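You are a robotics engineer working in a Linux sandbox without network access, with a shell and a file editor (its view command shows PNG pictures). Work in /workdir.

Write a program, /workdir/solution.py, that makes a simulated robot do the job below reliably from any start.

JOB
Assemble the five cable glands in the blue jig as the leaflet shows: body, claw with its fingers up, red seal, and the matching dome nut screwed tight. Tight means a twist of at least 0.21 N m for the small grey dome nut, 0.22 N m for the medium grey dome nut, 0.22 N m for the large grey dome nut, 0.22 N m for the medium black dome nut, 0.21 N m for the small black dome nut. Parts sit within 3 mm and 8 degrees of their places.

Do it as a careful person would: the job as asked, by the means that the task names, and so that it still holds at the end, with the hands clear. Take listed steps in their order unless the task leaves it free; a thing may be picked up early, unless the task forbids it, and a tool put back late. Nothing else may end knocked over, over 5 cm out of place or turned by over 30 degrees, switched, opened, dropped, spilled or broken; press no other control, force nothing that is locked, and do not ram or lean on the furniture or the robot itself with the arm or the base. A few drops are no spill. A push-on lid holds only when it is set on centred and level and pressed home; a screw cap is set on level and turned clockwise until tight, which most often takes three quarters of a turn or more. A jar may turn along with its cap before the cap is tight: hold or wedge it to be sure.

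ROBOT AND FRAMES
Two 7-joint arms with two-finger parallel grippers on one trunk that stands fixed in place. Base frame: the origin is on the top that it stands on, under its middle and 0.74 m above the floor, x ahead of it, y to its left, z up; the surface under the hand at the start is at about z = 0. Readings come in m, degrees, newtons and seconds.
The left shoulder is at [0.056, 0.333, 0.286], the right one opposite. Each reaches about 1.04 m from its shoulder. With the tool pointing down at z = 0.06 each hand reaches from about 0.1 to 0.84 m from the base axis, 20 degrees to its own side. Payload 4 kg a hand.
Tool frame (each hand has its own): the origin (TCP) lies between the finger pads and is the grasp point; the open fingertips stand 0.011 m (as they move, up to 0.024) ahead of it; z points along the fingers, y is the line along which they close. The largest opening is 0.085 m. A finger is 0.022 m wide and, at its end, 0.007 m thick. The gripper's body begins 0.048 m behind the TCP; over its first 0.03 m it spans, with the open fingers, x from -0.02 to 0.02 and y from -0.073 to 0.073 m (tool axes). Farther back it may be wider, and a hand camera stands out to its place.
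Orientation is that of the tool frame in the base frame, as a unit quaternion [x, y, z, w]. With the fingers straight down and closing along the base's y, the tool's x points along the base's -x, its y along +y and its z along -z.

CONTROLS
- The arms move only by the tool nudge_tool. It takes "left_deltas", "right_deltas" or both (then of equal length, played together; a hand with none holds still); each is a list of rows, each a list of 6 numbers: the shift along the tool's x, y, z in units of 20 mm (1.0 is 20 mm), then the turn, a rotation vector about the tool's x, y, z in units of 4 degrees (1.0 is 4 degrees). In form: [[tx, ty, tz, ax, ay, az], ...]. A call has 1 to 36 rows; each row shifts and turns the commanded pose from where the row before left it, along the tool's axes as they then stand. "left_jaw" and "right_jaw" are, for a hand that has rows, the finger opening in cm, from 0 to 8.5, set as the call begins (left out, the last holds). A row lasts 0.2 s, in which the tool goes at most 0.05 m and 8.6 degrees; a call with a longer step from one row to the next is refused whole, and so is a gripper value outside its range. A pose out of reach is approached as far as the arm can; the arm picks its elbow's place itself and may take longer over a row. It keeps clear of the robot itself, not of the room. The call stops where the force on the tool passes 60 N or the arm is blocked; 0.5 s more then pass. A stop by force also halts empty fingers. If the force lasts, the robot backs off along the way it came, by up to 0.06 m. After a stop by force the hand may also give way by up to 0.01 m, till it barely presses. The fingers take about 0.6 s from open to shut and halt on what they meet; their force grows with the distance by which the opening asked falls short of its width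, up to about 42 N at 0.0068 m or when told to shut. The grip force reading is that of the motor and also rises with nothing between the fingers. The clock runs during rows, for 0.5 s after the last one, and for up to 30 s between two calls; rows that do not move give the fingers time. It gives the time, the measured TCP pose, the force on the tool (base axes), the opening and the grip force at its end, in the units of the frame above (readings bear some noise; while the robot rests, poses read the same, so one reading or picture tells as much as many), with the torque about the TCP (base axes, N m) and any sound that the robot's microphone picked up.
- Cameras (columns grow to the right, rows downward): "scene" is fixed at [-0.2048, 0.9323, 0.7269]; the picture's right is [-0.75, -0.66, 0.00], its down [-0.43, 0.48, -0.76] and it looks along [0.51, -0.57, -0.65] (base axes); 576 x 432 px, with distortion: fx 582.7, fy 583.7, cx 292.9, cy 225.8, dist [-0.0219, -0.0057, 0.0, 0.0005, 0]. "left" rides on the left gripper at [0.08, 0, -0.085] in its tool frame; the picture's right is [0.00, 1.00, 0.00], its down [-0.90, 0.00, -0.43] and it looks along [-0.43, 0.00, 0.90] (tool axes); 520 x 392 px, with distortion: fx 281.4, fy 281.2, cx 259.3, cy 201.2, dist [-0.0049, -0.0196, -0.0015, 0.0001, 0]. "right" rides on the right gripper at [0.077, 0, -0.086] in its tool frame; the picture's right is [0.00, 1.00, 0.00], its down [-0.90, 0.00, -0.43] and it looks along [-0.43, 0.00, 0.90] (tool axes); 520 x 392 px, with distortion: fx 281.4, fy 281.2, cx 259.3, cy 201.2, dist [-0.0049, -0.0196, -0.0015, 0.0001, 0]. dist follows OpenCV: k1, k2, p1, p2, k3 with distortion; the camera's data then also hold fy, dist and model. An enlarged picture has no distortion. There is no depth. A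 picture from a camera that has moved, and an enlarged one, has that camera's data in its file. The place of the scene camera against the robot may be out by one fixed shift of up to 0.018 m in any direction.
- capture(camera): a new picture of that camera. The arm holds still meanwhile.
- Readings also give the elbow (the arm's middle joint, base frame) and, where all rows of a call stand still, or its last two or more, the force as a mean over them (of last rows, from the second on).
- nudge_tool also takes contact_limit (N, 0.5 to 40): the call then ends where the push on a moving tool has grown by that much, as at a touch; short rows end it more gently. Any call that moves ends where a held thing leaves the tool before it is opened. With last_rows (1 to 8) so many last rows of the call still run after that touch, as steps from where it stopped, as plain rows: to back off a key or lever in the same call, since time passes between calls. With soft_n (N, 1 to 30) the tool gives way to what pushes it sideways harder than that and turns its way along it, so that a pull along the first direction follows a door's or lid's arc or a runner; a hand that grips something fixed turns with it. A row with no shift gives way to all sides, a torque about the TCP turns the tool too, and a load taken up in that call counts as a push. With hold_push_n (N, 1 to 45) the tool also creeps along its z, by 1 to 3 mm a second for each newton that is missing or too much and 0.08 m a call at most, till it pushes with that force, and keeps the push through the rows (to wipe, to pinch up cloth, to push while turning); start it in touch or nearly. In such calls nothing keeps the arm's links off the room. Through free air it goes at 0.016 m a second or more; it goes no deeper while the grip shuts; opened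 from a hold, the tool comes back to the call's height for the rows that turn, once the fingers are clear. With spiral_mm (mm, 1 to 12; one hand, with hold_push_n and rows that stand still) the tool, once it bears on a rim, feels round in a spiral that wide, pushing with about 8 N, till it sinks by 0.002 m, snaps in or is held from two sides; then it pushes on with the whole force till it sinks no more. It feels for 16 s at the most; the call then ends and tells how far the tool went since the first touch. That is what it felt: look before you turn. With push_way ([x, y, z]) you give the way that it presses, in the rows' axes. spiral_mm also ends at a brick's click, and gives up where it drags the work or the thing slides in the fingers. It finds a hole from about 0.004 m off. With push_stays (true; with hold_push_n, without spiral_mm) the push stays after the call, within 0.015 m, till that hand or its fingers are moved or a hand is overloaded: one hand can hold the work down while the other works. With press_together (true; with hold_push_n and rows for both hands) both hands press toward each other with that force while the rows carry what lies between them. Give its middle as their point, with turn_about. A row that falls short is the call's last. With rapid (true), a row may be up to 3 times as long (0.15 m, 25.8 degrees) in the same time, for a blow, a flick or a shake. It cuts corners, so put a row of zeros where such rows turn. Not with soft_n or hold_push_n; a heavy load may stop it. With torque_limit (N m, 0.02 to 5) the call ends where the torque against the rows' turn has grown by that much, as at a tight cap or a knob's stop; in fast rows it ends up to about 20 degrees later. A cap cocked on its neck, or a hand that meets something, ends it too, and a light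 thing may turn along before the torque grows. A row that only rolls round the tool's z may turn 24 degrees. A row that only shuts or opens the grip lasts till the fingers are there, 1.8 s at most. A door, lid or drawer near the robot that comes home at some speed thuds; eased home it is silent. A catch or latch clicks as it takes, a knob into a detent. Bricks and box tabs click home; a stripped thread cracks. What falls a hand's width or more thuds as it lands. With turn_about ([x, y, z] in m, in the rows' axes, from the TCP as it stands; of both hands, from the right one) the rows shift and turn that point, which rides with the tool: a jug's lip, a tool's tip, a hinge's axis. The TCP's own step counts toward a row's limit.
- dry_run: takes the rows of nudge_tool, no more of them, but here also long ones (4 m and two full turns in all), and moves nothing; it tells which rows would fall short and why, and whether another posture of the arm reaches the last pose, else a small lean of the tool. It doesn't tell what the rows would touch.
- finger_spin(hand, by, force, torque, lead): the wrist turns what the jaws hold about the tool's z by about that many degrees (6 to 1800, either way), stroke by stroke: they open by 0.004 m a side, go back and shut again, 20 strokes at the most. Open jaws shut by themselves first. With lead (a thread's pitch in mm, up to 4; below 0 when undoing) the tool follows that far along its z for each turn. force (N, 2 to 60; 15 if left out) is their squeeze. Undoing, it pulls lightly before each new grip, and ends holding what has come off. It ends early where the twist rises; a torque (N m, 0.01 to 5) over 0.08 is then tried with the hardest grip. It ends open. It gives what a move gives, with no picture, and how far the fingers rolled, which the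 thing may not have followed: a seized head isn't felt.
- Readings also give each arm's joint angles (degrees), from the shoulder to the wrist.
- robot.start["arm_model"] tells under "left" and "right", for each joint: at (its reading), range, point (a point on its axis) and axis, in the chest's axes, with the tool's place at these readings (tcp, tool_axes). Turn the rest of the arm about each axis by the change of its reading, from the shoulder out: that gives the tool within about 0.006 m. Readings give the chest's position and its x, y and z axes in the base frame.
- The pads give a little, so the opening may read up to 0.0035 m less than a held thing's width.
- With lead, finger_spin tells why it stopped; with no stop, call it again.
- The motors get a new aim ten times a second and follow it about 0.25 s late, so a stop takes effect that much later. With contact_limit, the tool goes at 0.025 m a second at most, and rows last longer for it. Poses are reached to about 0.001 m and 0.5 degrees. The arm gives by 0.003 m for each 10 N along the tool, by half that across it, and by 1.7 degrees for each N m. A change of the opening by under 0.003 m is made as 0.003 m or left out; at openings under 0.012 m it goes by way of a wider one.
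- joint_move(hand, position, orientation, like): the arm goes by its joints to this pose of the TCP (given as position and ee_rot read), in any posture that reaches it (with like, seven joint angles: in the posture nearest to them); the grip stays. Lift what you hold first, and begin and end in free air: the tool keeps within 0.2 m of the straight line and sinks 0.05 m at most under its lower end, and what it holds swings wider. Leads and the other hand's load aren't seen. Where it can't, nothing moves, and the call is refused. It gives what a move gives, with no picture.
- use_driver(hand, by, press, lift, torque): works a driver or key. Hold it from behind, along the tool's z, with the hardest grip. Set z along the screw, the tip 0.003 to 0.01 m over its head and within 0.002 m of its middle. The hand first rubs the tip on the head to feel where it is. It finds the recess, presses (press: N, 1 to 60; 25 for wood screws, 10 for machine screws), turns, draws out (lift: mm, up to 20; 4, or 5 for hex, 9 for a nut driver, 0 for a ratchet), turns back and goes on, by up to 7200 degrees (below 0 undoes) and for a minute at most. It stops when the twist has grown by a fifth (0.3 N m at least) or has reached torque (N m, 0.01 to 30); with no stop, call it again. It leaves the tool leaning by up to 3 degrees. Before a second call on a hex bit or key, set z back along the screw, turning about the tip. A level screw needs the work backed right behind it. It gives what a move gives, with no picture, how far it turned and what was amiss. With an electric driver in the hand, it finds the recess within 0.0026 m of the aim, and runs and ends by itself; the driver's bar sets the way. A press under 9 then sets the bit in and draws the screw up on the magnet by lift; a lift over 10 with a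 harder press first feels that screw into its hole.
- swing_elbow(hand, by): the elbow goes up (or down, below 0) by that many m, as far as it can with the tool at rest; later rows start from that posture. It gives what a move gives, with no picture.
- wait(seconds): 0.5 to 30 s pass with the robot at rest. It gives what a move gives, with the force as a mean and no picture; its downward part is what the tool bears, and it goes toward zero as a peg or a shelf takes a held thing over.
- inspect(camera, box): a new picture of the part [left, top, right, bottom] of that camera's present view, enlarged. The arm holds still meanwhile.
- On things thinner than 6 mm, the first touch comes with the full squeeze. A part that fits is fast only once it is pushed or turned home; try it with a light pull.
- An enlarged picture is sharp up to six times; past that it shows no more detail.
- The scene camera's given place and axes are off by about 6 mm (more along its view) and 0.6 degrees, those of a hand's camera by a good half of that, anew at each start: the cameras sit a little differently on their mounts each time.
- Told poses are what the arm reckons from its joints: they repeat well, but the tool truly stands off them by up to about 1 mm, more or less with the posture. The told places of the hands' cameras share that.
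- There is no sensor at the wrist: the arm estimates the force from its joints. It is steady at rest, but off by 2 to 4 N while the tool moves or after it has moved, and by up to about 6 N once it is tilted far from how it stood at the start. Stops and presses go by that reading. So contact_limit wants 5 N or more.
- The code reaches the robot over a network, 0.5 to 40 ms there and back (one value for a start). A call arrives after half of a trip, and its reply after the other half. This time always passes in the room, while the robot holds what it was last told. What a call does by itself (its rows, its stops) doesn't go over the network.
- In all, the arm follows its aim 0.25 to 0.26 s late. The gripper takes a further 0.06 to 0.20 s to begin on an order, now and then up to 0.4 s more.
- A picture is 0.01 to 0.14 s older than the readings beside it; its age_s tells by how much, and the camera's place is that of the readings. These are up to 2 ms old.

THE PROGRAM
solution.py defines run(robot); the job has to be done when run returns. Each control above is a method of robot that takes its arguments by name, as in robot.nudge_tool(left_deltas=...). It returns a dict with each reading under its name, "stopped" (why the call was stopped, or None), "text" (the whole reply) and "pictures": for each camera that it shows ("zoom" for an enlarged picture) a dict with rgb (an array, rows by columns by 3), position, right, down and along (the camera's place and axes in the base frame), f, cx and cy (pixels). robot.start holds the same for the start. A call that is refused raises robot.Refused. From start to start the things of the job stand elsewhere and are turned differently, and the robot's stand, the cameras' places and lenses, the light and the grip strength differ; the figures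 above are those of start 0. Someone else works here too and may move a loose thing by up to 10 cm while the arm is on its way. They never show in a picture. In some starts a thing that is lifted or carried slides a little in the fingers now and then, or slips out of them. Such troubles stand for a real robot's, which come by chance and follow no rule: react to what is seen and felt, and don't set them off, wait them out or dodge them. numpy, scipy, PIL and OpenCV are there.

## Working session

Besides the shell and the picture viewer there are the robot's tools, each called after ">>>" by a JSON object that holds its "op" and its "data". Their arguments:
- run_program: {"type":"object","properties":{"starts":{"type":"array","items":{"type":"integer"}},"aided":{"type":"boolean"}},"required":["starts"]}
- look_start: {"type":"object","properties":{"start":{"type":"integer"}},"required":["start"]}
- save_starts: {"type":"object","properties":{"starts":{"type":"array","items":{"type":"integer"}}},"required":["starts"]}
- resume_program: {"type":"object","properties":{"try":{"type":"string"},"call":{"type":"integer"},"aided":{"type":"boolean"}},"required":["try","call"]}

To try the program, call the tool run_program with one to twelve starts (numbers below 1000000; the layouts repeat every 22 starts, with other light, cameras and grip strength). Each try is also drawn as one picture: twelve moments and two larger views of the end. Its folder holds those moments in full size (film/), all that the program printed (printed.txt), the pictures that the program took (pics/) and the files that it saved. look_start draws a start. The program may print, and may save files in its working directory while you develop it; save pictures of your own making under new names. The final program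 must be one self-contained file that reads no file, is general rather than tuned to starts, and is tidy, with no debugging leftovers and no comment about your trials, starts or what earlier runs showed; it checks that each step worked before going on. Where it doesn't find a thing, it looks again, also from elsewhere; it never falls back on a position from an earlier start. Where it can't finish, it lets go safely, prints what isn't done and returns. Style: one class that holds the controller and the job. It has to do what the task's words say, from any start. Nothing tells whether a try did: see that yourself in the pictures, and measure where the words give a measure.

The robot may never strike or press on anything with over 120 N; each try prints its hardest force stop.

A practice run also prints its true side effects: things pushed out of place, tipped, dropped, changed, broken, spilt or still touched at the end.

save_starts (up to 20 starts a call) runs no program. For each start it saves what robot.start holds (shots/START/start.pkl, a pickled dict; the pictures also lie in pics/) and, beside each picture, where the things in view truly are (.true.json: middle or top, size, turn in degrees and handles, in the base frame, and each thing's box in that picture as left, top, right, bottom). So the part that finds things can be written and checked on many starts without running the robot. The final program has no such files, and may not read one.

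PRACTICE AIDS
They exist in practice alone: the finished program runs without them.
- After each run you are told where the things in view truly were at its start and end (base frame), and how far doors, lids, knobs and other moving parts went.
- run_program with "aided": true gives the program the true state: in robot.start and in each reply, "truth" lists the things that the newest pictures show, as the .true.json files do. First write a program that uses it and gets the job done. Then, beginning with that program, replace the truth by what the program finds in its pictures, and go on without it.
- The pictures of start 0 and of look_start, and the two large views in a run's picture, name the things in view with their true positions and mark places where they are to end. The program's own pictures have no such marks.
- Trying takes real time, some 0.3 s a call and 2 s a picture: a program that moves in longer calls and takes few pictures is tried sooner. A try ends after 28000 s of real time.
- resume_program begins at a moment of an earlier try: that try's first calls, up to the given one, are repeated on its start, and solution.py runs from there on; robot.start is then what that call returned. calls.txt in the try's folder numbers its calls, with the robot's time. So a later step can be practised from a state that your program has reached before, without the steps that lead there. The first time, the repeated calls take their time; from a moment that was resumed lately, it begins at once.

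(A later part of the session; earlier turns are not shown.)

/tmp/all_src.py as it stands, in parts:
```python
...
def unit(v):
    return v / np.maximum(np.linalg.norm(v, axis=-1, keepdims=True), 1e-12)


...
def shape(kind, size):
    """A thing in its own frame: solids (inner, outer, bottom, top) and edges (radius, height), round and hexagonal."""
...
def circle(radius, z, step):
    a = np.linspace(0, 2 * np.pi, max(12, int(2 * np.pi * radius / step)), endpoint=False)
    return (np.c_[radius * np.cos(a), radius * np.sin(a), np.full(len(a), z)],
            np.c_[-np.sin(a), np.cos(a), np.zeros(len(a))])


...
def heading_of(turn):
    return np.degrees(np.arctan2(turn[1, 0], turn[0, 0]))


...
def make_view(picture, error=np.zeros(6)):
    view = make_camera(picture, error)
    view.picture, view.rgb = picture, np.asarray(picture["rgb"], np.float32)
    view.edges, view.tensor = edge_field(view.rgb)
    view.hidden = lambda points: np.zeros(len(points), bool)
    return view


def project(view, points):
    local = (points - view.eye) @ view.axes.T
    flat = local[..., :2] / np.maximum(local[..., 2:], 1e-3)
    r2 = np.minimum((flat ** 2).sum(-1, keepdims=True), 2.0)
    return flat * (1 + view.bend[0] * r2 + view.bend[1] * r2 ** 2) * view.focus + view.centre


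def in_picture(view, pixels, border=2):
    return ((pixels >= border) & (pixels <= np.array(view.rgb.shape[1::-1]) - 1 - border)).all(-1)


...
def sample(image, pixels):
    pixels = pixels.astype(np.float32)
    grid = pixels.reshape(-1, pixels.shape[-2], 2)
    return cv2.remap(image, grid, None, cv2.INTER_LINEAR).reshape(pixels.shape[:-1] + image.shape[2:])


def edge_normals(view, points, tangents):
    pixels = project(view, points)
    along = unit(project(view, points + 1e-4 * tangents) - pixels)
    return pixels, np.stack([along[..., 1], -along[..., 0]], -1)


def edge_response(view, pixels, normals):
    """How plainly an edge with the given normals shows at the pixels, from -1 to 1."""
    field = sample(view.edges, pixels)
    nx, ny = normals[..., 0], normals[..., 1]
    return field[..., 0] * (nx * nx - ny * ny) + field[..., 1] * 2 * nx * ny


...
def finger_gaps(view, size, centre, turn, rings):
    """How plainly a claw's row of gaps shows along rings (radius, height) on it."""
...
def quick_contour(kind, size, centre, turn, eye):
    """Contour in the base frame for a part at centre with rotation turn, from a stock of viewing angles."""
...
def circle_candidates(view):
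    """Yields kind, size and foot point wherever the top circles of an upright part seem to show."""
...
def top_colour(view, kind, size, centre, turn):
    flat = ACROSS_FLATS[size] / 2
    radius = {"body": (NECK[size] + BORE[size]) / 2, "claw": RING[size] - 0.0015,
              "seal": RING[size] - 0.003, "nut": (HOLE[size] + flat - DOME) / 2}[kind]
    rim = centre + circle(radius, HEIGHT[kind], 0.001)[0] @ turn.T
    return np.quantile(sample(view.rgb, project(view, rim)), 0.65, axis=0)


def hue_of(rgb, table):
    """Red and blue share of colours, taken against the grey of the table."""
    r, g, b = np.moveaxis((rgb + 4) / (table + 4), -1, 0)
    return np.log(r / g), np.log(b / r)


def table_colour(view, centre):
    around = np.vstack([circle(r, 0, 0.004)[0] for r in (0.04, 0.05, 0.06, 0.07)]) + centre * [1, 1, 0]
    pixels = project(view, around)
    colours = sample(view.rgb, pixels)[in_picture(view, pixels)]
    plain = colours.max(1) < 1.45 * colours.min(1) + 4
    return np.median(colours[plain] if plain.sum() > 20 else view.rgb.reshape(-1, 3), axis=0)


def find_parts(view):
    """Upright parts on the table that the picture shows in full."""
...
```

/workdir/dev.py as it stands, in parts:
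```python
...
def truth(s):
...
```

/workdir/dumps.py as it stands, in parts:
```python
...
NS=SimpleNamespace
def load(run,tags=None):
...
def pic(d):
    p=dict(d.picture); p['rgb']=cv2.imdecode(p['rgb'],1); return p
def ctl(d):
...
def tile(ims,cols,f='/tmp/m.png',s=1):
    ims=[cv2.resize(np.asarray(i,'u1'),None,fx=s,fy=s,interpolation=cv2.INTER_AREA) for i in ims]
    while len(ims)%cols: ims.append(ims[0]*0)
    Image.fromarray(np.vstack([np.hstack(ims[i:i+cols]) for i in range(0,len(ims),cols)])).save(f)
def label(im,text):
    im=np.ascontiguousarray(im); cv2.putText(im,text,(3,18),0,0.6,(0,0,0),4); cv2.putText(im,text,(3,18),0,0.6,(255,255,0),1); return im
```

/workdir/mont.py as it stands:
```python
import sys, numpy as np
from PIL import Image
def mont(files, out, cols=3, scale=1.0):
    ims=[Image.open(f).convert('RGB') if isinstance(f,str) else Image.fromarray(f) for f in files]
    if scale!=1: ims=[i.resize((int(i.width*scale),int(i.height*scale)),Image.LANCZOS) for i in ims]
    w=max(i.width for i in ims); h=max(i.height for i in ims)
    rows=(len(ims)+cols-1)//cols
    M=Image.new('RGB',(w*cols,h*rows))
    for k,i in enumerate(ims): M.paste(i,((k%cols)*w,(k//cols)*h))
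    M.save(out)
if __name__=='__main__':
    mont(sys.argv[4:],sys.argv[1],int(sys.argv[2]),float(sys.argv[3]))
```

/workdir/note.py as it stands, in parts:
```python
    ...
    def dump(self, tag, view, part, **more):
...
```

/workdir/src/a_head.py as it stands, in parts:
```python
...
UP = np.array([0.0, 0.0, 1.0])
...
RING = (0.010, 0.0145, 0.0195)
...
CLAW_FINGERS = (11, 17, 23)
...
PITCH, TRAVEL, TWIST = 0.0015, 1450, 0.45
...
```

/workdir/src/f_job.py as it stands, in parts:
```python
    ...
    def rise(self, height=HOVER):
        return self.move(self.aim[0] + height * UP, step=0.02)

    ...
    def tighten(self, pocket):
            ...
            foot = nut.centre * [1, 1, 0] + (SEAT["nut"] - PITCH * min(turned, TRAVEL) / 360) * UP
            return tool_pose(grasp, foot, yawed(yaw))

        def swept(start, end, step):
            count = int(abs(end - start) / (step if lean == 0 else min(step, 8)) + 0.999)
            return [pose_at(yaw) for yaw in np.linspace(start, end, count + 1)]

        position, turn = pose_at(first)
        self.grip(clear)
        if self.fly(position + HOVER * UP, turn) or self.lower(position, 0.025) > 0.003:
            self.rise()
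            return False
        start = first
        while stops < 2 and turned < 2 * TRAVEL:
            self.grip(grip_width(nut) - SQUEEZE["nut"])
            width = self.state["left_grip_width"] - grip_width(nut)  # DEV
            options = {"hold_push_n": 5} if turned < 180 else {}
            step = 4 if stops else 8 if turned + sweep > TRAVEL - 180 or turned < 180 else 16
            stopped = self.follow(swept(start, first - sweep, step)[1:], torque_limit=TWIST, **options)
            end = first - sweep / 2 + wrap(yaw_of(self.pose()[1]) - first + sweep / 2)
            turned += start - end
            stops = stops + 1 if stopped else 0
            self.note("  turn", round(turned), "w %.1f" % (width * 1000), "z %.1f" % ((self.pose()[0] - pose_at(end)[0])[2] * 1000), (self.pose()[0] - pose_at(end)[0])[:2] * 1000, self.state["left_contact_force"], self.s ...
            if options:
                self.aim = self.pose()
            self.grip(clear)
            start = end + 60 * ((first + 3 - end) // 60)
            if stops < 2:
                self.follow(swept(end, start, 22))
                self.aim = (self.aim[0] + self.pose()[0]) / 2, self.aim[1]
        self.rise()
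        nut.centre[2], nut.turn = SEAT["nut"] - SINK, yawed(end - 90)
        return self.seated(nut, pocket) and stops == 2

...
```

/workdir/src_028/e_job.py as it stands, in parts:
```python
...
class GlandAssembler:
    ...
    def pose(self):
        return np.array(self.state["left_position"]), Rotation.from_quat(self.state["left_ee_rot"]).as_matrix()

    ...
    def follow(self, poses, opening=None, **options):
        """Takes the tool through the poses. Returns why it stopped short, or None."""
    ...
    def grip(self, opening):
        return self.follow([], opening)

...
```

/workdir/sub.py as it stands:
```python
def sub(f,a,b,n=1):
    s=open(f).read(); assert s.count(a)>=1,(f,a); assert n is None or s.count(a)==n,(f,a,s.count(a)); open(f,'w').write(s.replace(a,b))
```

```bash
cd /workdir; cat e23.py; cat dumps.py; cat pl.py; grep -h " turn " runs/028_start4*/log.txt | grep -v "None$" | sed 's/.*\] [-0-9.]* //' | sort | uniq -c; grep -n "torque" runs/028_start42/calls.txt | sed -n '1,2p;9,12p' | cut -c1-400
```

```text
from dumps import *
run=sys.argv[1]; ims=[]
D=load(run,('grip','track','refine','seated'))
for a in sys.argv[2:]:
    tag,t=a.split(':'); d=min((d for d in D if d.tag==tag),key=lambda d:abs(d.t-float(t)))
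    g=ctl(d); v=g.picture(); p=NS(**d.part)
    if d.tag=='grip': c,r,_=d.fitted
    else: c,r=p.centre,p.turn
    pts=[model_points(v,p.kind,p.size,c,r,0.0015)]
    if d.tag=='track' and d.others:
        k=d.others[-1]; pts.append(model_points(v,k[0],k[1],k[2],k[3],0.0015))
    u=((project(v,(c+0.012*r[:,2])[None])[0])*2).astype(int); im=np.pad(overlay(v,pts,2,1.3),((300,300),(300,300),(0,0)))
    ims.append(label(im[u[1]+40:u[1]+560,u[0]+40:u[0]+560],'%s %.0f'%(d.tag,d.t)))
tile(ims,3,s=1)
from dev import *
import pickle
NS=SimpleNamespace
def load(run,tags=None):
    out=[]
    if not os.path.exists(f'/workdir/runs/{run}/views.pkl'): return out
    with open(f'/workdir/runs/{run}/views.pkl','rb') as f:
        while True:
            try: d=pickle.load(f)
            except EOFError: break
            d=NS(**d); d.run=run
            if tags is None or d.tag in tags: out.append(d)
    return out
def pic(d):
    p=dict(d.picture); p['rgb']=cv2.imdecode(p['rgb'],1); return p
def ctl(d):
    g=GlandAssembler.__new__(GlandAssembler); g.state=dict(d.state,t=d.t); g.jig=d.jig; g.boards=d.boards; g.clutter=d.clutter; g.camera_error=d.error
    g.note=lambda *a:None; g.dump=lambda *a,**k:None; g.held=None
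    g.pockets=[t for t in d.things if t.kind=='pocket']; 
    for k in g.pockets: k.stack=[]
    g.parts=[]
    for t in d.things:
        if t.kind=='pocket': continue
        k=[k for k in g.pockets if np.linalg.norm((k.centre-t.centre)[:2])<0.006 and t.centre[2]>0.003]
        (k[0].stack if k else g.parts).append(t)
    P,R=g.pose(); c=make_camera(d.picture,d.error); m=getattr(d,'mount',None) or NS(eye=R.T@(c.eye-P),axes=c.axes@R); g.__class__=type('G',(GlandAssembler,),dict(mount=m)); g.mountings=[]; g.first_places=[t.centre for t in d.things if t.kind!="pocket"]; g.aim=(P,R)
    g.picture=lambda *a,**k: g.viewed(pic(d))
    return g
def tile(ims,cols,f='/tmp/m.png',s=1):
    ims=[cv2.resize(np.asarray(i,'u1'),None,fx=s,fy=s,interpolation=cv2.INTER_AREA) for i in ims]
    while len(ims)%cols: ims.append(ims[0]*0)
    Image.fromarray(np.vstack([np.hstack(ims[i:i+cols]) for i in range(0,len(ims),cols)])).save(f)
def label(im,text):
    im=np.ascontiguousarray(im); cv2.putText(im,text,(3,18),0,0.6,(0,0,0),4); cv2.putText(im,text,(3,18),0,0.6,(255,255,0),1); return im
import sys,glob
from mont import mont
def pics(run):
    T=[float(l.split()[1]) for l in open(f'/workdir/runs/{run}/calls.txt') if l.split()[-1] in('inspect','capture')]
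    F=[f for f in sorted(glob.glob(f'/workdir/runs/{run}/pics/*.png'),key=lambda f:int(f.split('/')[-1].split('_')[0])) if '/000_' not in f]
    return list(zip(T,F))
if __name__=='__main__':
    run=sys.argv[1]; sel=[]
    for r in sys.argv[2].split(','):
        t0,t1=map(float,r.split('-')); sel+=[(t,f) for t,f in pics(run) if t0<=t<=t1]
    print([(t,f.split('/')[-1][:-4]) for t,f in sel])
    mont([f for _,f in sel],'/tmp/m.png',int(sys.argv[3]) if len(sys.argv)>3 else 4,float(sys.argv[4]) if len(sys.argv)>4 else 0.8)
      2 row 1 steps farther than a row can; noth
      1 stopped in row 11 (left hand): the torqu
      1 stopped in row 12 (left hand): the torqu
      1 stopped in row 13 (left hand): the torqu
      1 stopped in row 15 (left hand): the torqu
      1 stopped in row 2 (left hand): the torque
      1 stopped in row 21 (left hand): the torqu
     33 stopped in row 3 (left hand): the torque
     10 stopped in row 4 (left hand): the torque
     15 stopped in row 5 (left hand): the torque
     15 stopped in row 6 (left hand): the torque
      3 stopped in row 7 (left hand): the torque
```

```bash
cd /workdir; grep -h -E " turn |stroke|TIGHT" runs/028_start42/log.txt | cut -c1-140 | head -64
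```

```text
462   stroke (np.float64(2.0489268038560287), 0, np.float64(-210.1037921379428), 180)
479   turn 180 w -0.2 z 0.2 [-1.99, 0.73] [-2.7, 1.7, 5.5] -0.17 None
490   turn 360 w -0.2 z -1.4 [-3.29, 1.93] [-3.1, 5.5, 2.2] -0.06 None
495   turn 360 w 2.0 z -0.7 [4.81, -3.37] [4.1, -3.3, 1.8] -0.09 row 1 steps farther than a row can; noth
511   turn 540 w -0.2 z 0.2 [-3.69, 2.03] [-7.7, 6.1, -1.8] 0.05 None
520   turn 721 w -0.2 z 0.6 [-2.69, 1.13] [-4.2, 3.1, 0.0] -0.01 None
528   turn 901 w -0.2 z 0.2 [-2.19, 1.33] [-3.7, 2.0, -1.1] -0.2 None
536   turn 1081 w 0.6 z 0.2 [-1.89, 0.63] [-2.2, 0.4, 0.2] -0.21 None
545   turn 1261 w -0.2 z 0.0 [-1.79, 0.93] [-3.3, 1.7, -2.8] -0.1 None
556   turn 1440 w -0.2 z 0.4 [-1.59, 0.83] [-3.5, -1.0, -0.7] -0.08 None
564   turn 1529 w -0.2 z -0.4 [-1.39, -0.27] [0.1, -1.5, -1.0] -0.11 stopped in row 13 (left hand): the torqu
569   turn 1533 w -0.2 z 0.1 [-0.689, -0.366] [2.3, -1.5, -1.0] -0.11 stopped in row 3 (left hand): the torque
571 TIGHT 2 False True
592   stroke (np.float64(2.1319395223800175), 0, np.float64(104.89620786205722), 180)
606   turn 180 w 0.1 z -0.2 [-0.478, 0.856] [-1.8, 1.3, 3.8] -0.14 None
615   turn 360 w 0.5 z 0.0 [-0.98, 1.56] [-1.7, 2.1, -1.0] -0.17 None
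623   turn 540 w 0.1 z -0.2 [-0.578, 0.756] [-0.7, 1.1, 0.1] -0.01 None
632   turn 720 w 0.5 z 0.1 [-0.578, 0.456] [-1.2, 2.6, -1.1] -0.16 None
640   turn 900 w 0.1 z 0.4 [-0.58, 0.96] [-0.1, 2.8, -0.6] -0.02 None
648   turn 1080 w 0.1 z 1.2 [-0.478, 0.656] [-2.1, 2.9, -0.6] 0.07 None
656   turn 1260 w 0.1 z 0.3 [-0.78, 1.56] [-2.5, 1.0, -0.3] -0.16 None
667   turn 1440 w 0.5 z 0.2 [-0.578, 0.256] [0.7, -0.7, -1.4] -0.04 None
674   turn 1467 w 0.1 z -0.2 [-0.278, 0.056] [1.7, 0.3, 0.8] -0.17 stopped in row 5 (left hand): the torque
678   turn 1469 w 0.1 z -0.2 [-0.178, -0.144] [1.3, -0.3, -0.1] -0.11 stopped in row 3 (left hand): the torque
680 TIGHT 1 False True
702   stroke (np.float64(2.3782171009407707), 0, np.float64(-225.10379213794278), 180)
718   turn 180 w 0.1 z -0.1 [-0.786, 0.443] [-0.7, 0.3, 1.9] -0.06 None
731   turn 360 w 0.1 z -1.0 [-1.69, 0.94] [-3.7, 1.6, 6.7] -0.07 None
740   turn 540 w 0.1 z -0.0 [-2.69, 2.14] [-4.6, 4.2, -0.2] -0.02 None
748   turn 720 w 0.1 z -0.1 [-2.09, 1.14] [-4.8, 2.6, 0.6] -0.02 None
756   turn 900 w 0.1 z -0.0 [-1.39, 1.04] [-3.4, 2.1, -1.1] -0.09 None
765   turn 1080 w 0.1 z 0.8 [-1.59, 1.44] [-3.1, 2.0, 0.1] -0.18 None
773   turn 1260 w 0.1 z 0.2 [-1.19, 0.54] [-1.8, 3.7, -1.1] -0.05 None
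784   turn 1440 w 0.1 z 0.2 [-1.99, 1.04] [-4.6, 2.0, -0.1] -0.14 None
791   turn 1467 w 0.1 z -0.0 [-0.286, -0.657] [1.3, -1.0, -0.1] -0.1 stopped in row 5 (left hand): the torque
796   turn 1471 w 0.1 z 0.1 [-0.286, -0.557] [0.8, 0.2, -1.4] -0.13 stopped in row 3 (left hand): the torque
798 TIGHT 1 True True
818   stroke (np.float64(2.046515160636162), 0, np.float64(119.89620786205722), 180)
832   turn 180 w 0.1 z -0.1 [-0.89, 0.94] [-2.8, 0.5, 4.0] -0.09 None
843   turn 360 w 0.1 z -2.9 [-1.59, 2.34] [-2.4, 1.8, 4.4] -0.05 None
851   turn 360 w -0.2 z -2.5 [1.81, -2.56] [0.9, -0.6, -0.4] -0.08 row 1 steps farther than a row can; noth
866   turn 540 w 0.1 z 0.3 [-1.29, 2.14] [-1.6, 2.0, -1.6] -0.14 None
875   turn 721 w -0.2 z 0.4 [-0.69, 1.44] [-3.0, 0.1, -0.9] -0.05 None
883   turn 901 w 0.1 z 0.3 [-0.795, 0.445] [-2.3, 0.7, -1.2] -0.05 None
892   turn 1081 w 0.1 z 0.5 [-0.39, 1.14] [-1.8, 0.7, -1.0] -0.04 None
903   turn 1261 w -0.2 z 0.1 [-0.795, 0.645] [-1.3, 0.9, -1.1] -0.09 None
913   turn 1440 w 0.1 z 0.4 [-0.695, 0.445] [-1.3, 1.1, -1.5] 0.06 None
921   turn 1480 w 0.1 z 0.0 [-0.795, -0.155] [0.8, -0.9, -0.8] -0.1 stopped in row 6 (left hand): the torque
925   turn 1482 w -0.2 z -0.1 [-0.595, -0.355] [2.1, -1.1, -1.4] -0.21 stopped in row 3 (left hand): the torque
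927 TIGHT 0 False True
953   stroke (np.float64(3.235575394844914), -12, np.float64(59.896207862057224), 120)
965   turn 120 w -0.2 z -0.1 [-1.19, 0.79] [-2.4, 4.3, 5.2] -0.12 None
976   turn 240 w 0.5 z -3.0 [-0.891, -0.009] [-2.6, 4.4, 5.5] 0.0 None
987   turn 360 w 0.8 z -0.9 [-0.453, -0.687] [-4.6, -4.3, -1.7] -0.06 None
997   turn 480 w 0.1 z -0.6 [-0.363, -0.893] [-4.0, -0.3, -2.5] -0.03 None
1008   turn 600 w 0.5 z -0.1 [-0.57, -0.797] [-4.9, -3.9, -1.8] -0.14 None
1019   turn 720 w 0.5 z 0.5 [-0.19, -1.11] [-5.1, -3.7, -1.9] -0.07 None
1030   turn 840 w 0.5 z 0.5 [-0.381, -0.704] [-6.3, -3.7, 0.6] -0.14 None
1041   turn 960 w 0.8 z 0.5 [-0.77, -1.1] [-2.6, -1.4, 1.2] -0.06 None
1051   turn 1080 w 0.8 z -0.0 [-0.651, -0.786] [-3.4, -4.5, 1.6] -0.13 None
1061   turn 1200 w 0.8 z 0.5 [-0.351, -0.786] [-2.6, -4.1, 0.8] -0.05 None
1072   turn 1320 w 0.5 z 0.2 [-0.468, -0.896] [-5.5, -3.0, 0.7] -0.02 None
1082   turn 1440 w 0.1 z -0.5 [-0.786, -0.807] [-4.6, -1.2, -2.3] -0.04 None
1092   turn 1485 w 0.1 z -0.3 [0.94, 0.22] [0.6, -0.8, -1.7] -0.16 stopped in row 7 (left hand): the torque
```

```bash
cd /workdir; cat > ed.py <<'EOF'
from sub import sub
E='src/e_job.py'; F='src/f_job.py'; H='src/a_head.py'
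sub(F,'''            options = {"hold_push_n": 5} if turned < 180 else {}
            step = 4 if stops else 8 if turned + sweep > TRAVEL - 180 or turned < 180 else 16
''','''            options = {"hold_push_n": 5} if turned < 170 else {}
            step = 4 if stops else 8 if options or turned + sweep > TRAVEL - 180 else 16
''')
sub(F,'''            stops = stops + 1 if stopped else 0
''','''            stops = stops + 1 if "torque" in (stopped or "") else 0
''')
sub(F,'''            if options:
                self.aim = self.pose()
            self.grip(clear)
            start = end + 60 * ((first + 3 - end) // 60)
            if stops < 2:
                self.follow(swept(end, start, 22))
                self.aim = (self.aim[0] + self.pose()[0]) / 2, self.aim[1]
        self.rise()
''','''            self.grip(clear)
            if options or stopped:
                self.aim = self.pose()
            start = end + 60 * ((first + 3 - end) // 60)
            if stops == 2 or self.follow(swept(end, start, 22)):
                break
        self.rise()
''')
sub(F,'''        while stops < 2 and turned < 2 * TRAVEL:
''','''        for _ in range(2 * TRAVEL // sweep):
''')
EOF
python3 ed.py; python3 e23.py 028_start41 refine:212 track:233 seated:236 seated:237 grip:261 seated:309; python3 - <<'EOF'
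from dumps import *
for run,ts in (('028_start41',(212,233,236,237,246,261,309)),('028_start47',(190,193,196,207,223))):
    D=load(run)
    for t in ts:
        d=min(D,key=lambda d:abs(d.t-t)); p=NS(**d.part)
        T=[x for x in (d.truth or []) if 'body' in x.get('name','') and np.linalg.norm(np.array(x['middle'][:2])-p.centre[:2])<0.03]
        print(run,d.tag,round(d.t),p.centre.round(4),round(heading_of(p.turn)%60,1),T)
EOF
```

```text
Traceback (most recent call last):
  File "<stdin>", line 6, in <module>
KeyError: 'middle'
```

View /tmp/m.png

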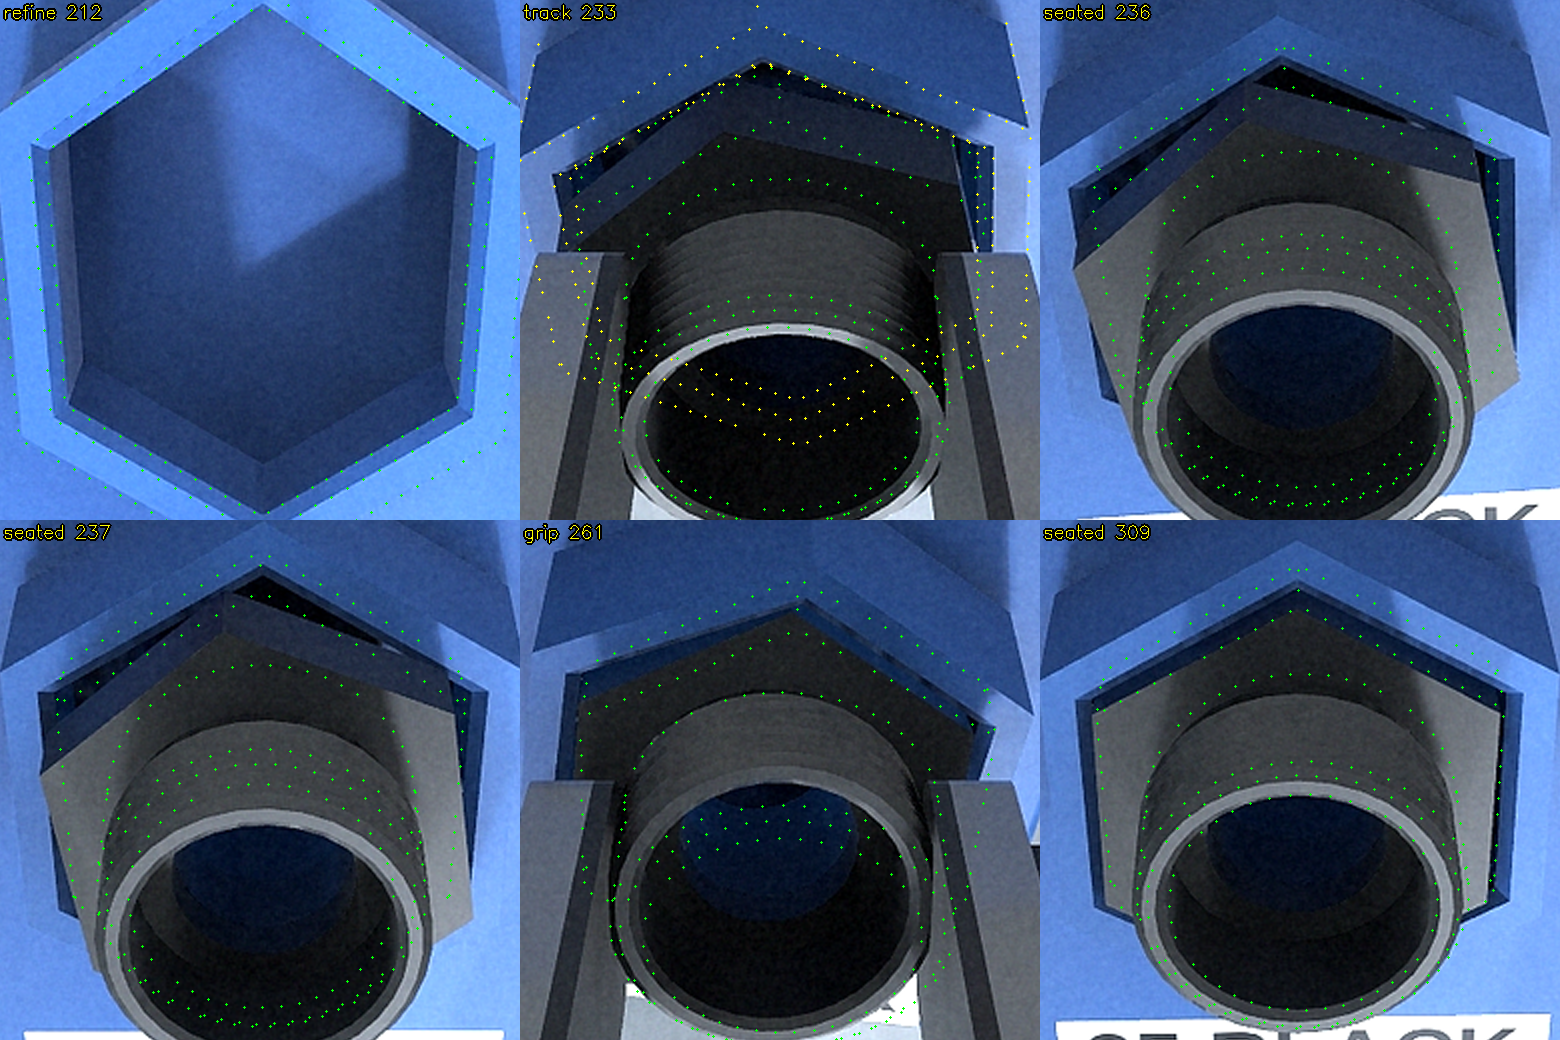

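```bash
cd /workdir; awk '$1>=196 && $1<=213' runs/028_start41/log.txt | cut -c1-200; python3 e23.py 028_start41 refine:200 grip:208 track:212; cp /tmp/m.png /tmp/m1.png; python3 e23.py 028_start47 grip:186 track:190 refine:190 track:193 seated:196 seated:198; python3 - <<'EOF'
from dumps import *
a=np.array(Image.open('/tmp/m1.png')); b=np.array(Image.open('/tmp/m.png')); Image.fromarray(np.vstack([a,b])).save('/tmp/m.png')
D=load('028_start41'); print(D[40].truth[:2])
EOF
```

```text
197   lower left 0.6 [-0.263, -0.356] [-0.3, 0.5, 2.4] None
197   track 0.81 0.1 off [0.188, 0.593, -0.739]
199 STEP body 0 True False
201 look body 0 [0.401, 0.194] seal1:0.92 body0b:0.71 slant 11
201   refine body 0.71 [0.113, -0.05] off [-0.027, 0.341, 0.086]
201   plan ('0.60', 0.014, np.True_, -12)
204   hover 0.68 [0.021, -0.259] off [-0.17, 0.256, 0.096]
207   lower left 0.5 [0.061, 0.306] [-0.2, 1.5, 0.7] None
208   grip -0.5 27.3 0.57 [0.064, 0.1]
209   carry 0 1 9 gap 0.026
212   track 0.66 0.5 off [-0.444, 0.152, -0.291]
212   aside 14
212   refine pocket 0.75 [0.107, -0.198] off [-0.429, 0.117, -0.251]
[{'name': 'small grey gland body', 'centre': [0.292, 0.649, 0.021], 'size': [0.033, 0.038, 0.03], 'yaw': 150.0, 'tilt': 0, 'foot_top_z': [0.006, 0.036]}, {'name': 'small claw', 'centre': [0.202, 0.682, 0.009], 'size': [0.02, 0.02, 0.018], 'yaw': -46.0, 'tilt': 0, 'foot_top_z': [0.0, 0.018]}]
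```

View /tmp/m.png

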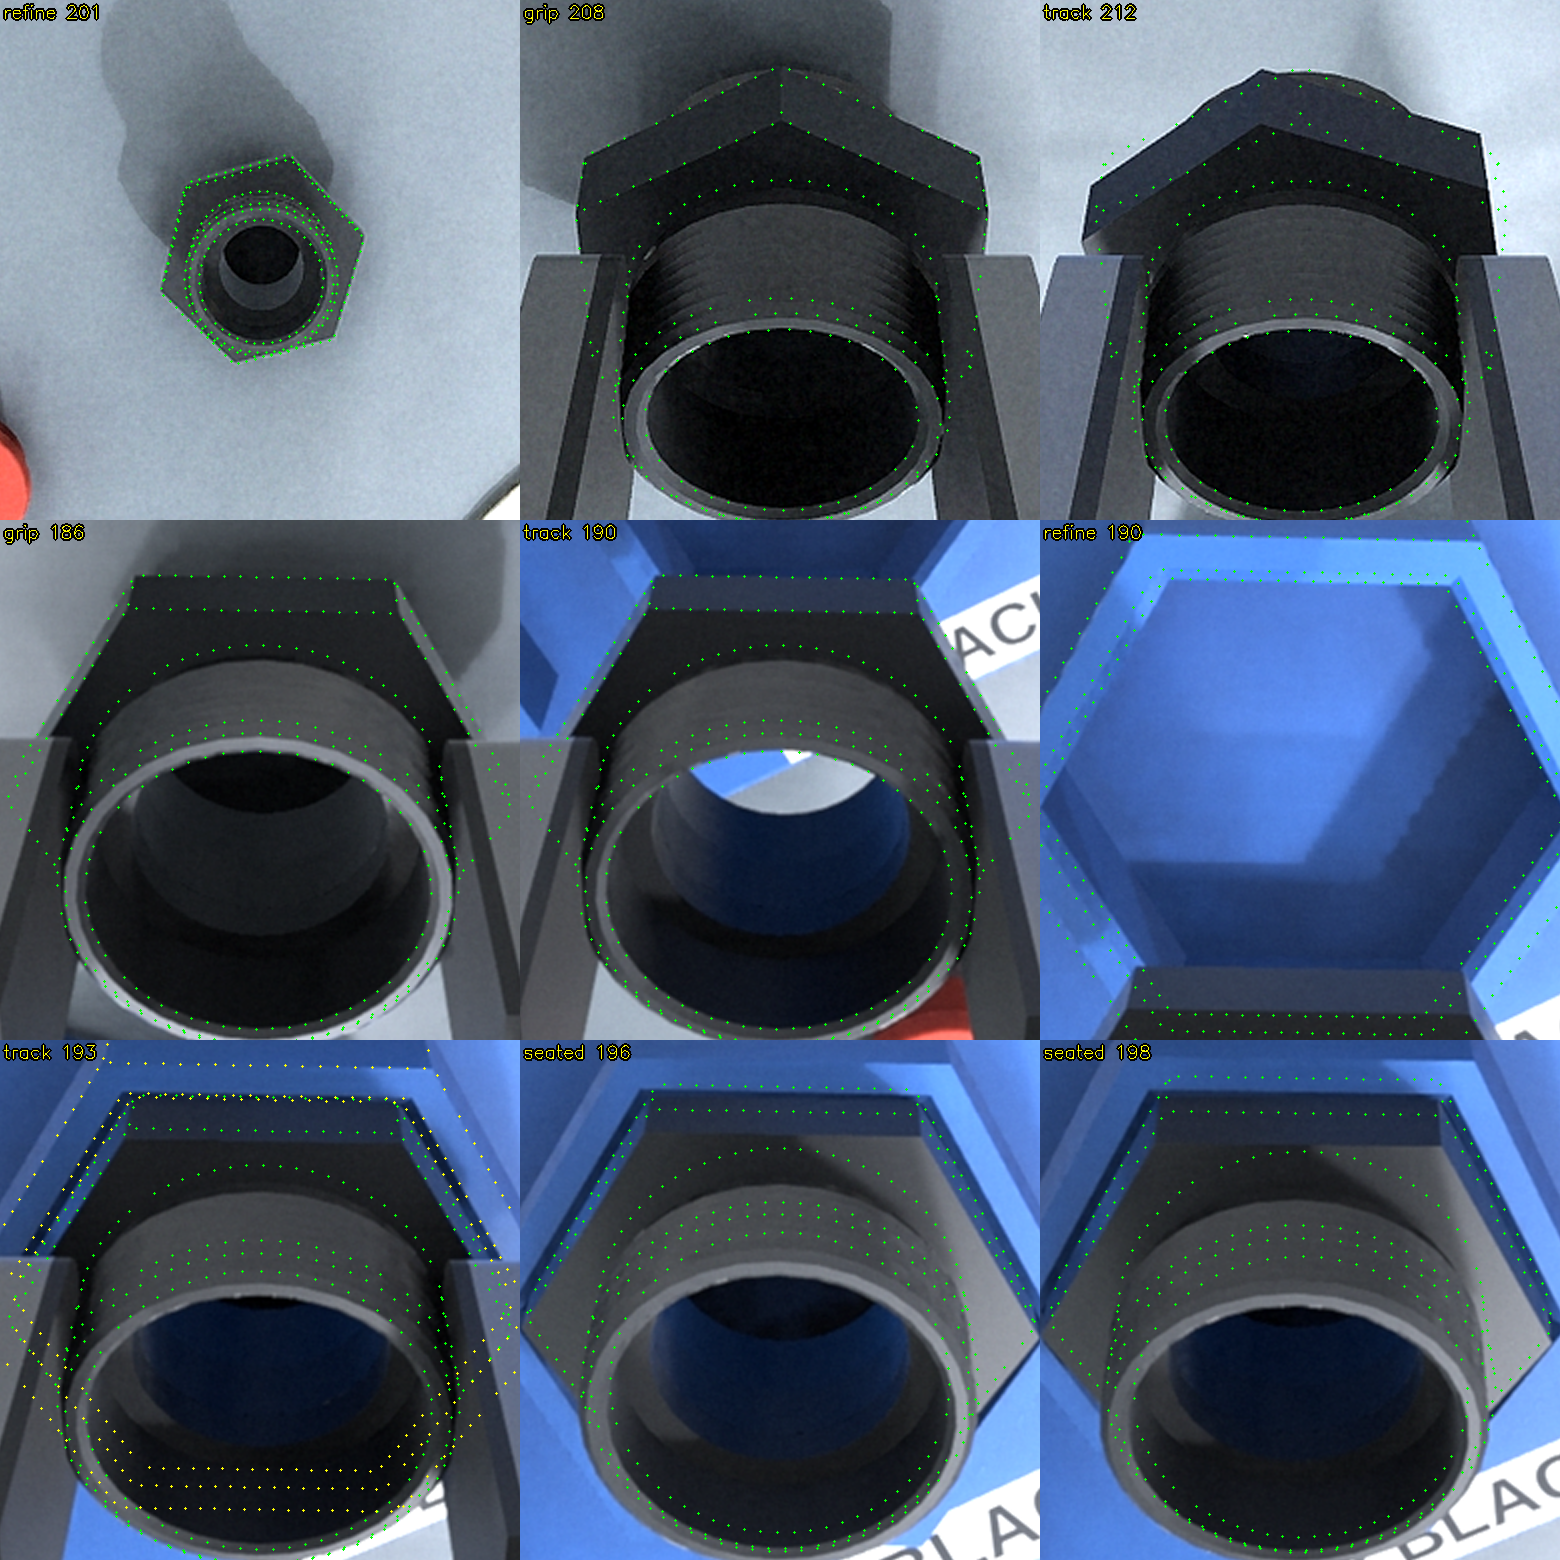

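```bash
cd /workdir; python3 - <<'EOF'
import glob,re
n=0
for f in sorted(glob.glob('runs/02[2-8]_start*/log.txt')):
    L=open(f).read().split('\n')
    for i,l in enumerate(L):
        if ' seated ' in l and ' track ' in L[i-1]:
            n+=1
            t=L[i-1].split(); s=l.split()
            ok=not any('MISLAID' in x for x in L[i:i+4])
            if float(t[3])>1.0 or not ok: print(f[5:16],t[0],s[2],s[3],'slide',t[3],' '.join(t[8:])[:70],'| seated',s[4],s[8],'OK' if ok else 'BAD', 'feel' if 'feel' in L[i-2] else '')
print(n)
EOF
```

```text
022_start11 108 body 1 slide 1.9 2.88, -0.15] w -0.6 | seated 0.74 0.3 OK 
022_start11 182 body 0 slide 4.8 2.4, 0.06] w -0.9 | seated 0.78 0.4 OK 
022_start13 256 claw 1 slide 2.9 0.852, 0.0] w -1.4 | seated 0.69 0.3 OK 
022_start13 464 seal 1 slide 7.4 -2.88, 0.0] w -1.9 | seated 0.83 0.4 OK 
022_start13 768 seal 0 slide 10.1 -3.41, -0.0] w -1.3 | seated 0.85 0.7 OK 
022_start15 247 claw 0 slide 4.4 2.09, -0.0] w -1.1 | seated 0.59 0.6 OK 
022_start15 366 seal 1 slide 7.3 -2.52, 0.0] w -1.2 | seated 0.85 0.5 OK 
022_start9/ 103 body 1 slide 5.5 4.3, 0.03] w -0.9 | seated 0.70 0.2 OK 
022_start9/ 293 claw 0 slide 8.3 3.36, -0.0] w -0.8 | seated 0.64 0.3 OK 
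022_start9/ 478 seal 0 slide 3.5 -1.11, 0.0] w -1.1 | seated 0.82 4.1 OK 
024_start23 203 body 1 slide 4.6 -2.86, 0.39] w -1.0 | seated 0.64 0.2 OK 
024_start23 524 claw 0 slide 2.1 -0.017, -0.0] w -0.4 | seated 0.56 1.4 OK 
024_start23 569 claw 0 slide 0.5  | seated 0.44 1.0 BAD 
024_start23 1845 seal 2 slide 6.0 -4.01, -0.0] w -1.4 | seated 0.79 0.4 OK 
024_start23 1864 seal 1 slide 6.5 -2.79, 0.0] w -1.5 | seated 0.83 2.3 OK 
024_start24 130 body 1 slide 2.7 1.06, -0.15] w -0.5 | seated 0.63 0.7 OK 
024_start24 170 body 0 slide 2.4 1.0, -0.88] w -0.7 | seated 0.73 0.4 OK 
024_start24 413 seal 1 slide 1.8 2.74, -0.0] w -1.5 | seated 0.84 3.1 OK 
024_start24 703 nut 1 slide 1.3 1.37, 0.0] w 0.0 | seated 0.79 0.2 OK 
024_start25 263 claw 1 slide 4.1 -0.31, 0.0] w -1.3 | seated 0.59 0.3 OK 
024_start25 402 seal 1 slide 4.7 1.0, -0.0] w -1.9 | seated 0.83 2.5 OK 
024_start25 639 nut 1 slide 4.2 -2.16, -0.0] w -0.1 | seated 0.83 0.2 OK 
024_start29 514 claw 0 slide 5.1 2.62, -0.0] w -0.7 | seated 0.65 2.5 OK 
024_start29 553 seal 1 slide 3.8 -0.789, -0.0] w -1.3 | seated 0.84 2.1 OK 
024_start29 843 nut 1 slide 2.5 -1.14, -0.0] w 0.0 | seated 0.82 0.1 OK 
024_start30 142 body 1 slide 1.6 0.567, -0.444] w -1.0 | seated 0.71 0.3 OK 
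024_start30 272 claw 0 slide 6.5 2.38, -0.0] w -0.4 | seated 0.58 0.5 OK 
024_start30 316 seal 2 slide 2.1 2.24, 0.0] w -1.4 | seated 0.81 1.6 OK 
024_start30 347 seal 1 slide 4.5 -1.44, 0.0] w -1.8 | seated 0.78 2.0 OK 
024_start30 366 seal 1 slide 3.8 0.674, -0.0] w -1.4 | seated 0.82 2.3 OK 
024_start30 389 seal 0 slide 6.5 -1.63, -0.0] w -1.2 | seated 0.72 0.5 OK 
024_start33 134 body 1 slide 1.3 1.79, 0.27] w -0.6 | seated 0.75 0.3 OK 
024_start33 196 body 1 slide 4.1 0.497, -0.076] w -1.0 | seated 0.66 0.3 OK 
024_start33 593 claw 0 slide 4.9 2.65, -0.0] w -0.8 | seated 0.63 0.7 OK 
024_start33 677 seal 0 slide 5.3 -1.8, 0.0] w -0.8 | seated 0.82 4.3 OK 
024_start34 389 claw 1 slide 15.4 -27.35, -0.0] w -1.4 | seated 0.60 0.2 OK 
024_start34 2935 nut 1 slide 1.1 0.516, -0.0] w 0.0 | seated 0.82 0.2 OK 
024_start38 200 body 0 slide 1.9 -1.0, -0.1] w -0.4 | seated 0.52 5.3 BAD 
024_start38 1646 claw 0 slide 1.2 0.518, -0.0] w -0.6 | seated 0.60 2.0 OK 
024_start38 1779 seal 0 slide 6.0 -3.09, 0.0] w -1.3 | seated 0.80 4.2 OK 
026_start22 588 claw 1 slide 2.1 6.31, -0.0] w -1.0 | seated 0.65 0.5 OK 
026_start27 1393 claw 0 slide 2.1 -6.99, 0.0] w -1.1 | seated 0.59 0.5 OK 
026_start27 2761 seal 1 slide 1.1 -2.39, 0.0] w -0.9 | seated 0.86 3.3 OK 
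027_start27 464 body 0 slide 2.6 [-2.31, -0.0, 0.09] [0.02, -5.16, 0.53] w -1.2 | seated 0.78 0.7 OK 
027_start28 267 body 1 slide 2.1 [-0.2, -0.0, -1.55] [-0.0, 0.38, 2.36] w -1.4 | seated 0.78 1.8 OK 
027_start31 1141 seal 0 slide 5.3 [0.19, 0.0, -5.07] [0.0, 1.14, -0.0] w -0.8 | seated 0.86 3.6 OK 
028_start41 233 body 0 slide 2.0 [-0.32, -0.0, -1.48] [0.5, -0.95, 2.52] w -1.2 | seated 0.39 5.9 BAD 
028_start47 193 body 1 slide 3.5 [2.56, -0.0, -0.78] [-0.0, 6.49, 0.09] w -0.5 | seated 0.54 9.0 BAD 
475
```

```bash
cd /workdir; python3 - <<'EOF'
from dumps import *
D=load('028_start46',('survey',)); ims=[]
for d in D:
    g=ctl(d) if False else None
    v=make_view(pic(d),d.error)
    for name,size,c in (('claw1',1,[0.096,0.66,0]),('claw2',2,[0.113,0.482,0]),('claw1',1,[0.151,0.284,0]),('claw0',0,[0.008,0.718,0]),('claw0',0,[0.185,0.617,0])):
        c=np.array(c,float); u=project(v,(c+0.01*UP)[None])
        if in_picture(v,u,25)[0]:
            cand=[(k,z,cc) for k,z,cc in circle_candidates(v) if np.linalg.norm(cc-c)<0.008]
            gaps=[round(finger_gaps(v,z,cc,np.eye(3),[(RING[z]-0.0015,0.018)]),3) for k,z,cc in cand if k=='claw' and z==size]
            print(round(d.t),name,c[:2],[(k,z) for k,z,_ in cand],gaps,[(p.kind,p.size,round(p.score,2)) for p in find_parts(v) if np.linalg.norm(p.centre-c)<0.01],'slant %.0f'%np.degrees(np.arccos(unit(v.eye-c)[2])))
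            x,y=u[0].astype(int); im=np.pad(v.rgb,((50,50),(50,50),(0,0)))[y+5:y+95,x+5:x+95]
            ims.append(label(cv2.resize(im,None,fx=3.5,fy=3.5,interpolation=cv2.INTER_CUBIC).clip(0,255).astype('u1'),'%s %d'%(name,d.t)))
tile(ims,4)
EOF
```

```text
58 claw1 [0.096 0.66 ] [('body', 0), ('body', 2), ('claw', 0), ('claw', 1), ('claw', 1), ('claw', 2), ('seal', 0), ('seal', 1), ('seal', 1), ('seal', 1), ('seal', 2), ('nut', 0), ('nut', 1), ('nut', 2)] [np.float64(0.1), np.float64(0.016)] [('body', 0, np.float64(0.58))] slant 18
58 claw0 [0.008 0.718] [('body', 0), ('claw', 0), ('claw', 1), ('claw', 1), ('seal', 0), ('seal', 0), ('seal', 1), ('nut', 0), ('nut', 1), ('nut', 2), ('nut', 2)] [np.float64(0.107)] [('claw', 0, np.float64(0.68))] slant 15
58 claw0 [0.185 0.617] [('claw', 0), ('claw', 0), ('claw', 1), ('seal', 0), ('seal', 0), ('seal', 1), ('nut', 0), ('nut', 1)] [np.float64(0.107), np.float64(0.016)] [('claw', 0, np.float64(0.66))] slant 27
61 claw2 [0.113 0.482] [('body', 0), ('body', 1), ('body', 2), ('claw', 0), ('claw', 1), ('claw', 2), ('seal', 0), ('seal', 0), ('seal', 1), ('seal', 1), ('seal', 2), ('nut', 1), ('nut', 2)] [np.float64(0.041)] [('body', 0, np.float64(0.68))] slant 10
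70 claw1 [0.151 0.284] [('body', 0), ('claw', 0), ('claw', 1), ('claw', 2), ('seal', 0), ('seal', 1), ('seal', 2), ('nut', 2)] [np.float64(0.135)] [('claw', 1, np.float64(0.68))] slant 30
```

View /tmp/m.png

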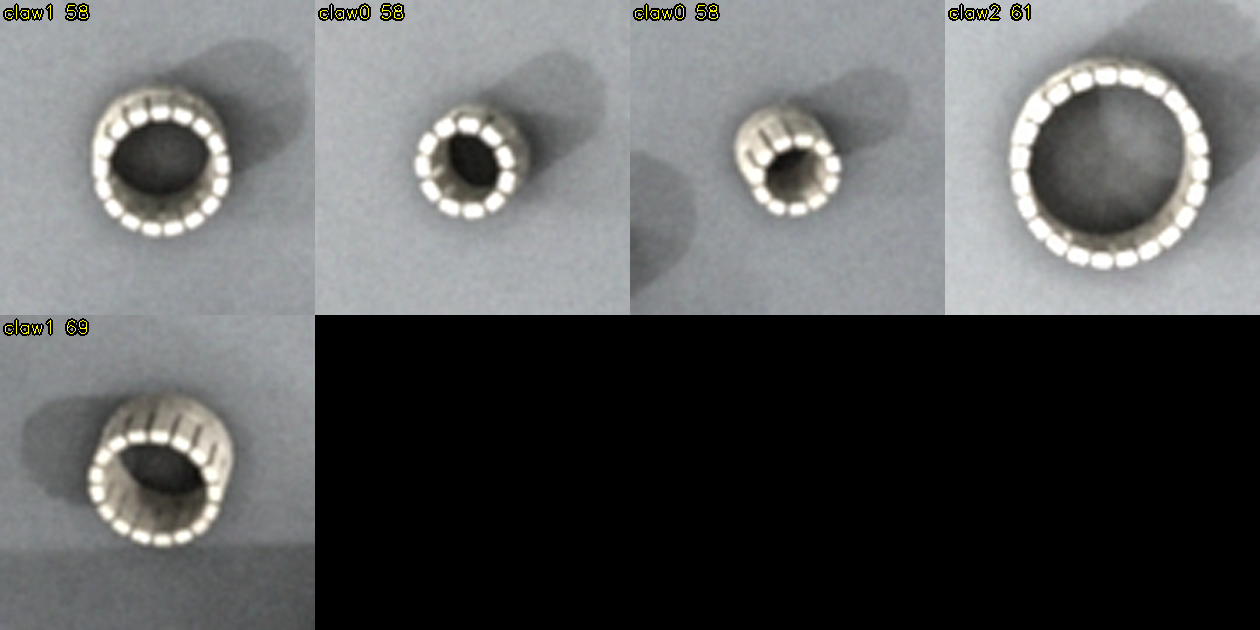

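```bash
cd /workdir; cat > e46.py <<'EOF'
from dumps import *
import glob
rows=[]
runs=[r.split('/')[-1] for r in sorted(glob.glob('runs/02[2-8]_start*'))][int(sys.argv[1])::2]
shifts = np.array([(x, y, 0) for x in (-7e-4, 0, 7e-4) for y in (-7e-4, 0, 7e-4)])[:, None]
for run in runs:
    D=load(run,('survey','grip'))
    claws=[(d.part['size'],d.part['centre']) for d in D if d.tag=='grip' and d.part['kind']=='claw']
    for d in D:
        if d.tag!='survey': continue
        v=make_view(pic(d),d.error)
        for kind,size,centre in circle_candidates(v):
            if kind!='claw': continue
            table=table_colour(v,centre); colour=top_colour(v,kind,size,centre,np.eye(3)); red,blue=hue_of(colour,table); shade=np.log((colour.mean()+1)/(table.mean()+1))
            if red>0.5 or blue>0.6 or shade<0: continue
            points,tangents=quick_contour(kind,size,centre,np.eye(3),v.eye); pixels,normals=edge_normals(v,points+shifts,tangents); sc=edge_response(v,pixels,normals).mean(1)
            if sc.max()<0.4 or not in_picture(v,pixels).all(): continue
            c=centre+shifts[sc.argmax(),0]
            true=any(z==size and np.linalg.norm((cc-c)[:2])<0.0025 for z,cc in claws)
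            near=min([np.linalg.norm((cc-c)[:2]) for z,cc in claws]+[1])
            prof=[sample(v.rgb,project(v,c+circle(RING[size]-dr,0.018,(RING[size]-dr)/25)[0])) for dr in (0.0005,0.001,0.0015,0.002)]
            rows.append(dict(run=run,t=d.t,size=size,c=c,true=true,near=near,score=sc.max(),prof=np.array(prof),old=finger_gaps(v,size,c,np.eye(3),[(RING[size]-0.0015,0.018)])))
pickle.dump(rows,open(f'/tmp/e46_{sys.argv[1]}.pkl','wb'))
EOF
python3 e46.py 0 & python3 e46.py 1; wait; cat > e47.py <<'EOF'
from dumps import *
R=sum((pickle.load(open(f'/tmp/e46_{i}.pkl','rb')) for i in (0,1)),[])
print(len(R),sum(r['true'] for r in R))
def spec(p): 
    return 2*np.abs(np.fft.rfft(p-p.mean(-1,keepdims=True),axis=-1))/p.shape[-1]
def m(r,how):
    N=CLAW_FINGERS[r['size']]; P=r['prof']
    if how=='old': return r['old']
    if how=='blue': return spec(np.log(P[2,:,2]+8))[N]
    if how=='maxr': return spec(np.log(P.mean(2)+8))[:,N].max()
    if how=='meanr': return spec(np.log(P.mean(2)+8).mean(0))[N]
    s=spec(np.log(P.mean(2)+8).mean(0)) if 'all' in how else spec(np.log(P[2].mean(1)+8))
    others=np.r_[s[N-7:N-2],s[N+3:N+8]]
    if how.startswith('snr'): return s[N]/(np.sqrt((others**2).mean())+0.004)
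for how in ('old','blue','maxr','meanr','snr','snr_all'):
    T=np.sort([m(r,how) for r in R if r['true']]); F=sorted([(m(r,how),r['run'],r['size'],r['c'][:2].round(3).tolist(),round(r['near'],3)) for r in R if not r['true'] and r['near']>0.0025])[::-1]
    print(how,'true low',T[:10].round(3),'median %.3f'%np.median(T)); print('   false high',[round(f[0],3) for f in F[:40]])
print(F[:40])
EOF
python3 e47.py
```

```text
Traceback (most recent call last):
  File "/workdir/e46.py", line 7, in <module>
    D=load(run,('survey','grip'))
  File "/workdir/dumps.py", line 12, in load
    if tags is None or d.tag in tags: out.append(d)
                       ^^^^^
AttributeError: 'types.SimpleNamespace' object has no attribute 'tag'
Traceback (most recent call last):
  File "/workdir/e46.py", line 7, in <module>
    D=load(run,('survey','grip'))
  File "/workdir/dumps.py", line 12, in load
    if tags is None or d.tag in tags: out.append(d)
                       ^^^^^
AttributeError: 'types.SimpleNamespace' object has no attribute 'tag'
Traceback (most recent call last):
  File "/workdir/e47.py", line 2, in <module>
    R=sum((pickle.load(open(f'/tmp/e46_{i}.pkl','rb')) for i in (0,1)),[])
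  File "/workdir/e47.py", line 2, in <genexpr>
    R=sum((pickle.load(open(f'/tmp/e46_{i}.pkl','rb')) for i in (0,1)),[])
                       ~~~~^^^^^^^^^^^^^^^^^^^^^^^^^^
FileNotFoundError: [Errno 2] No such file or directory: '/tmp/e46_0.pkl'
```

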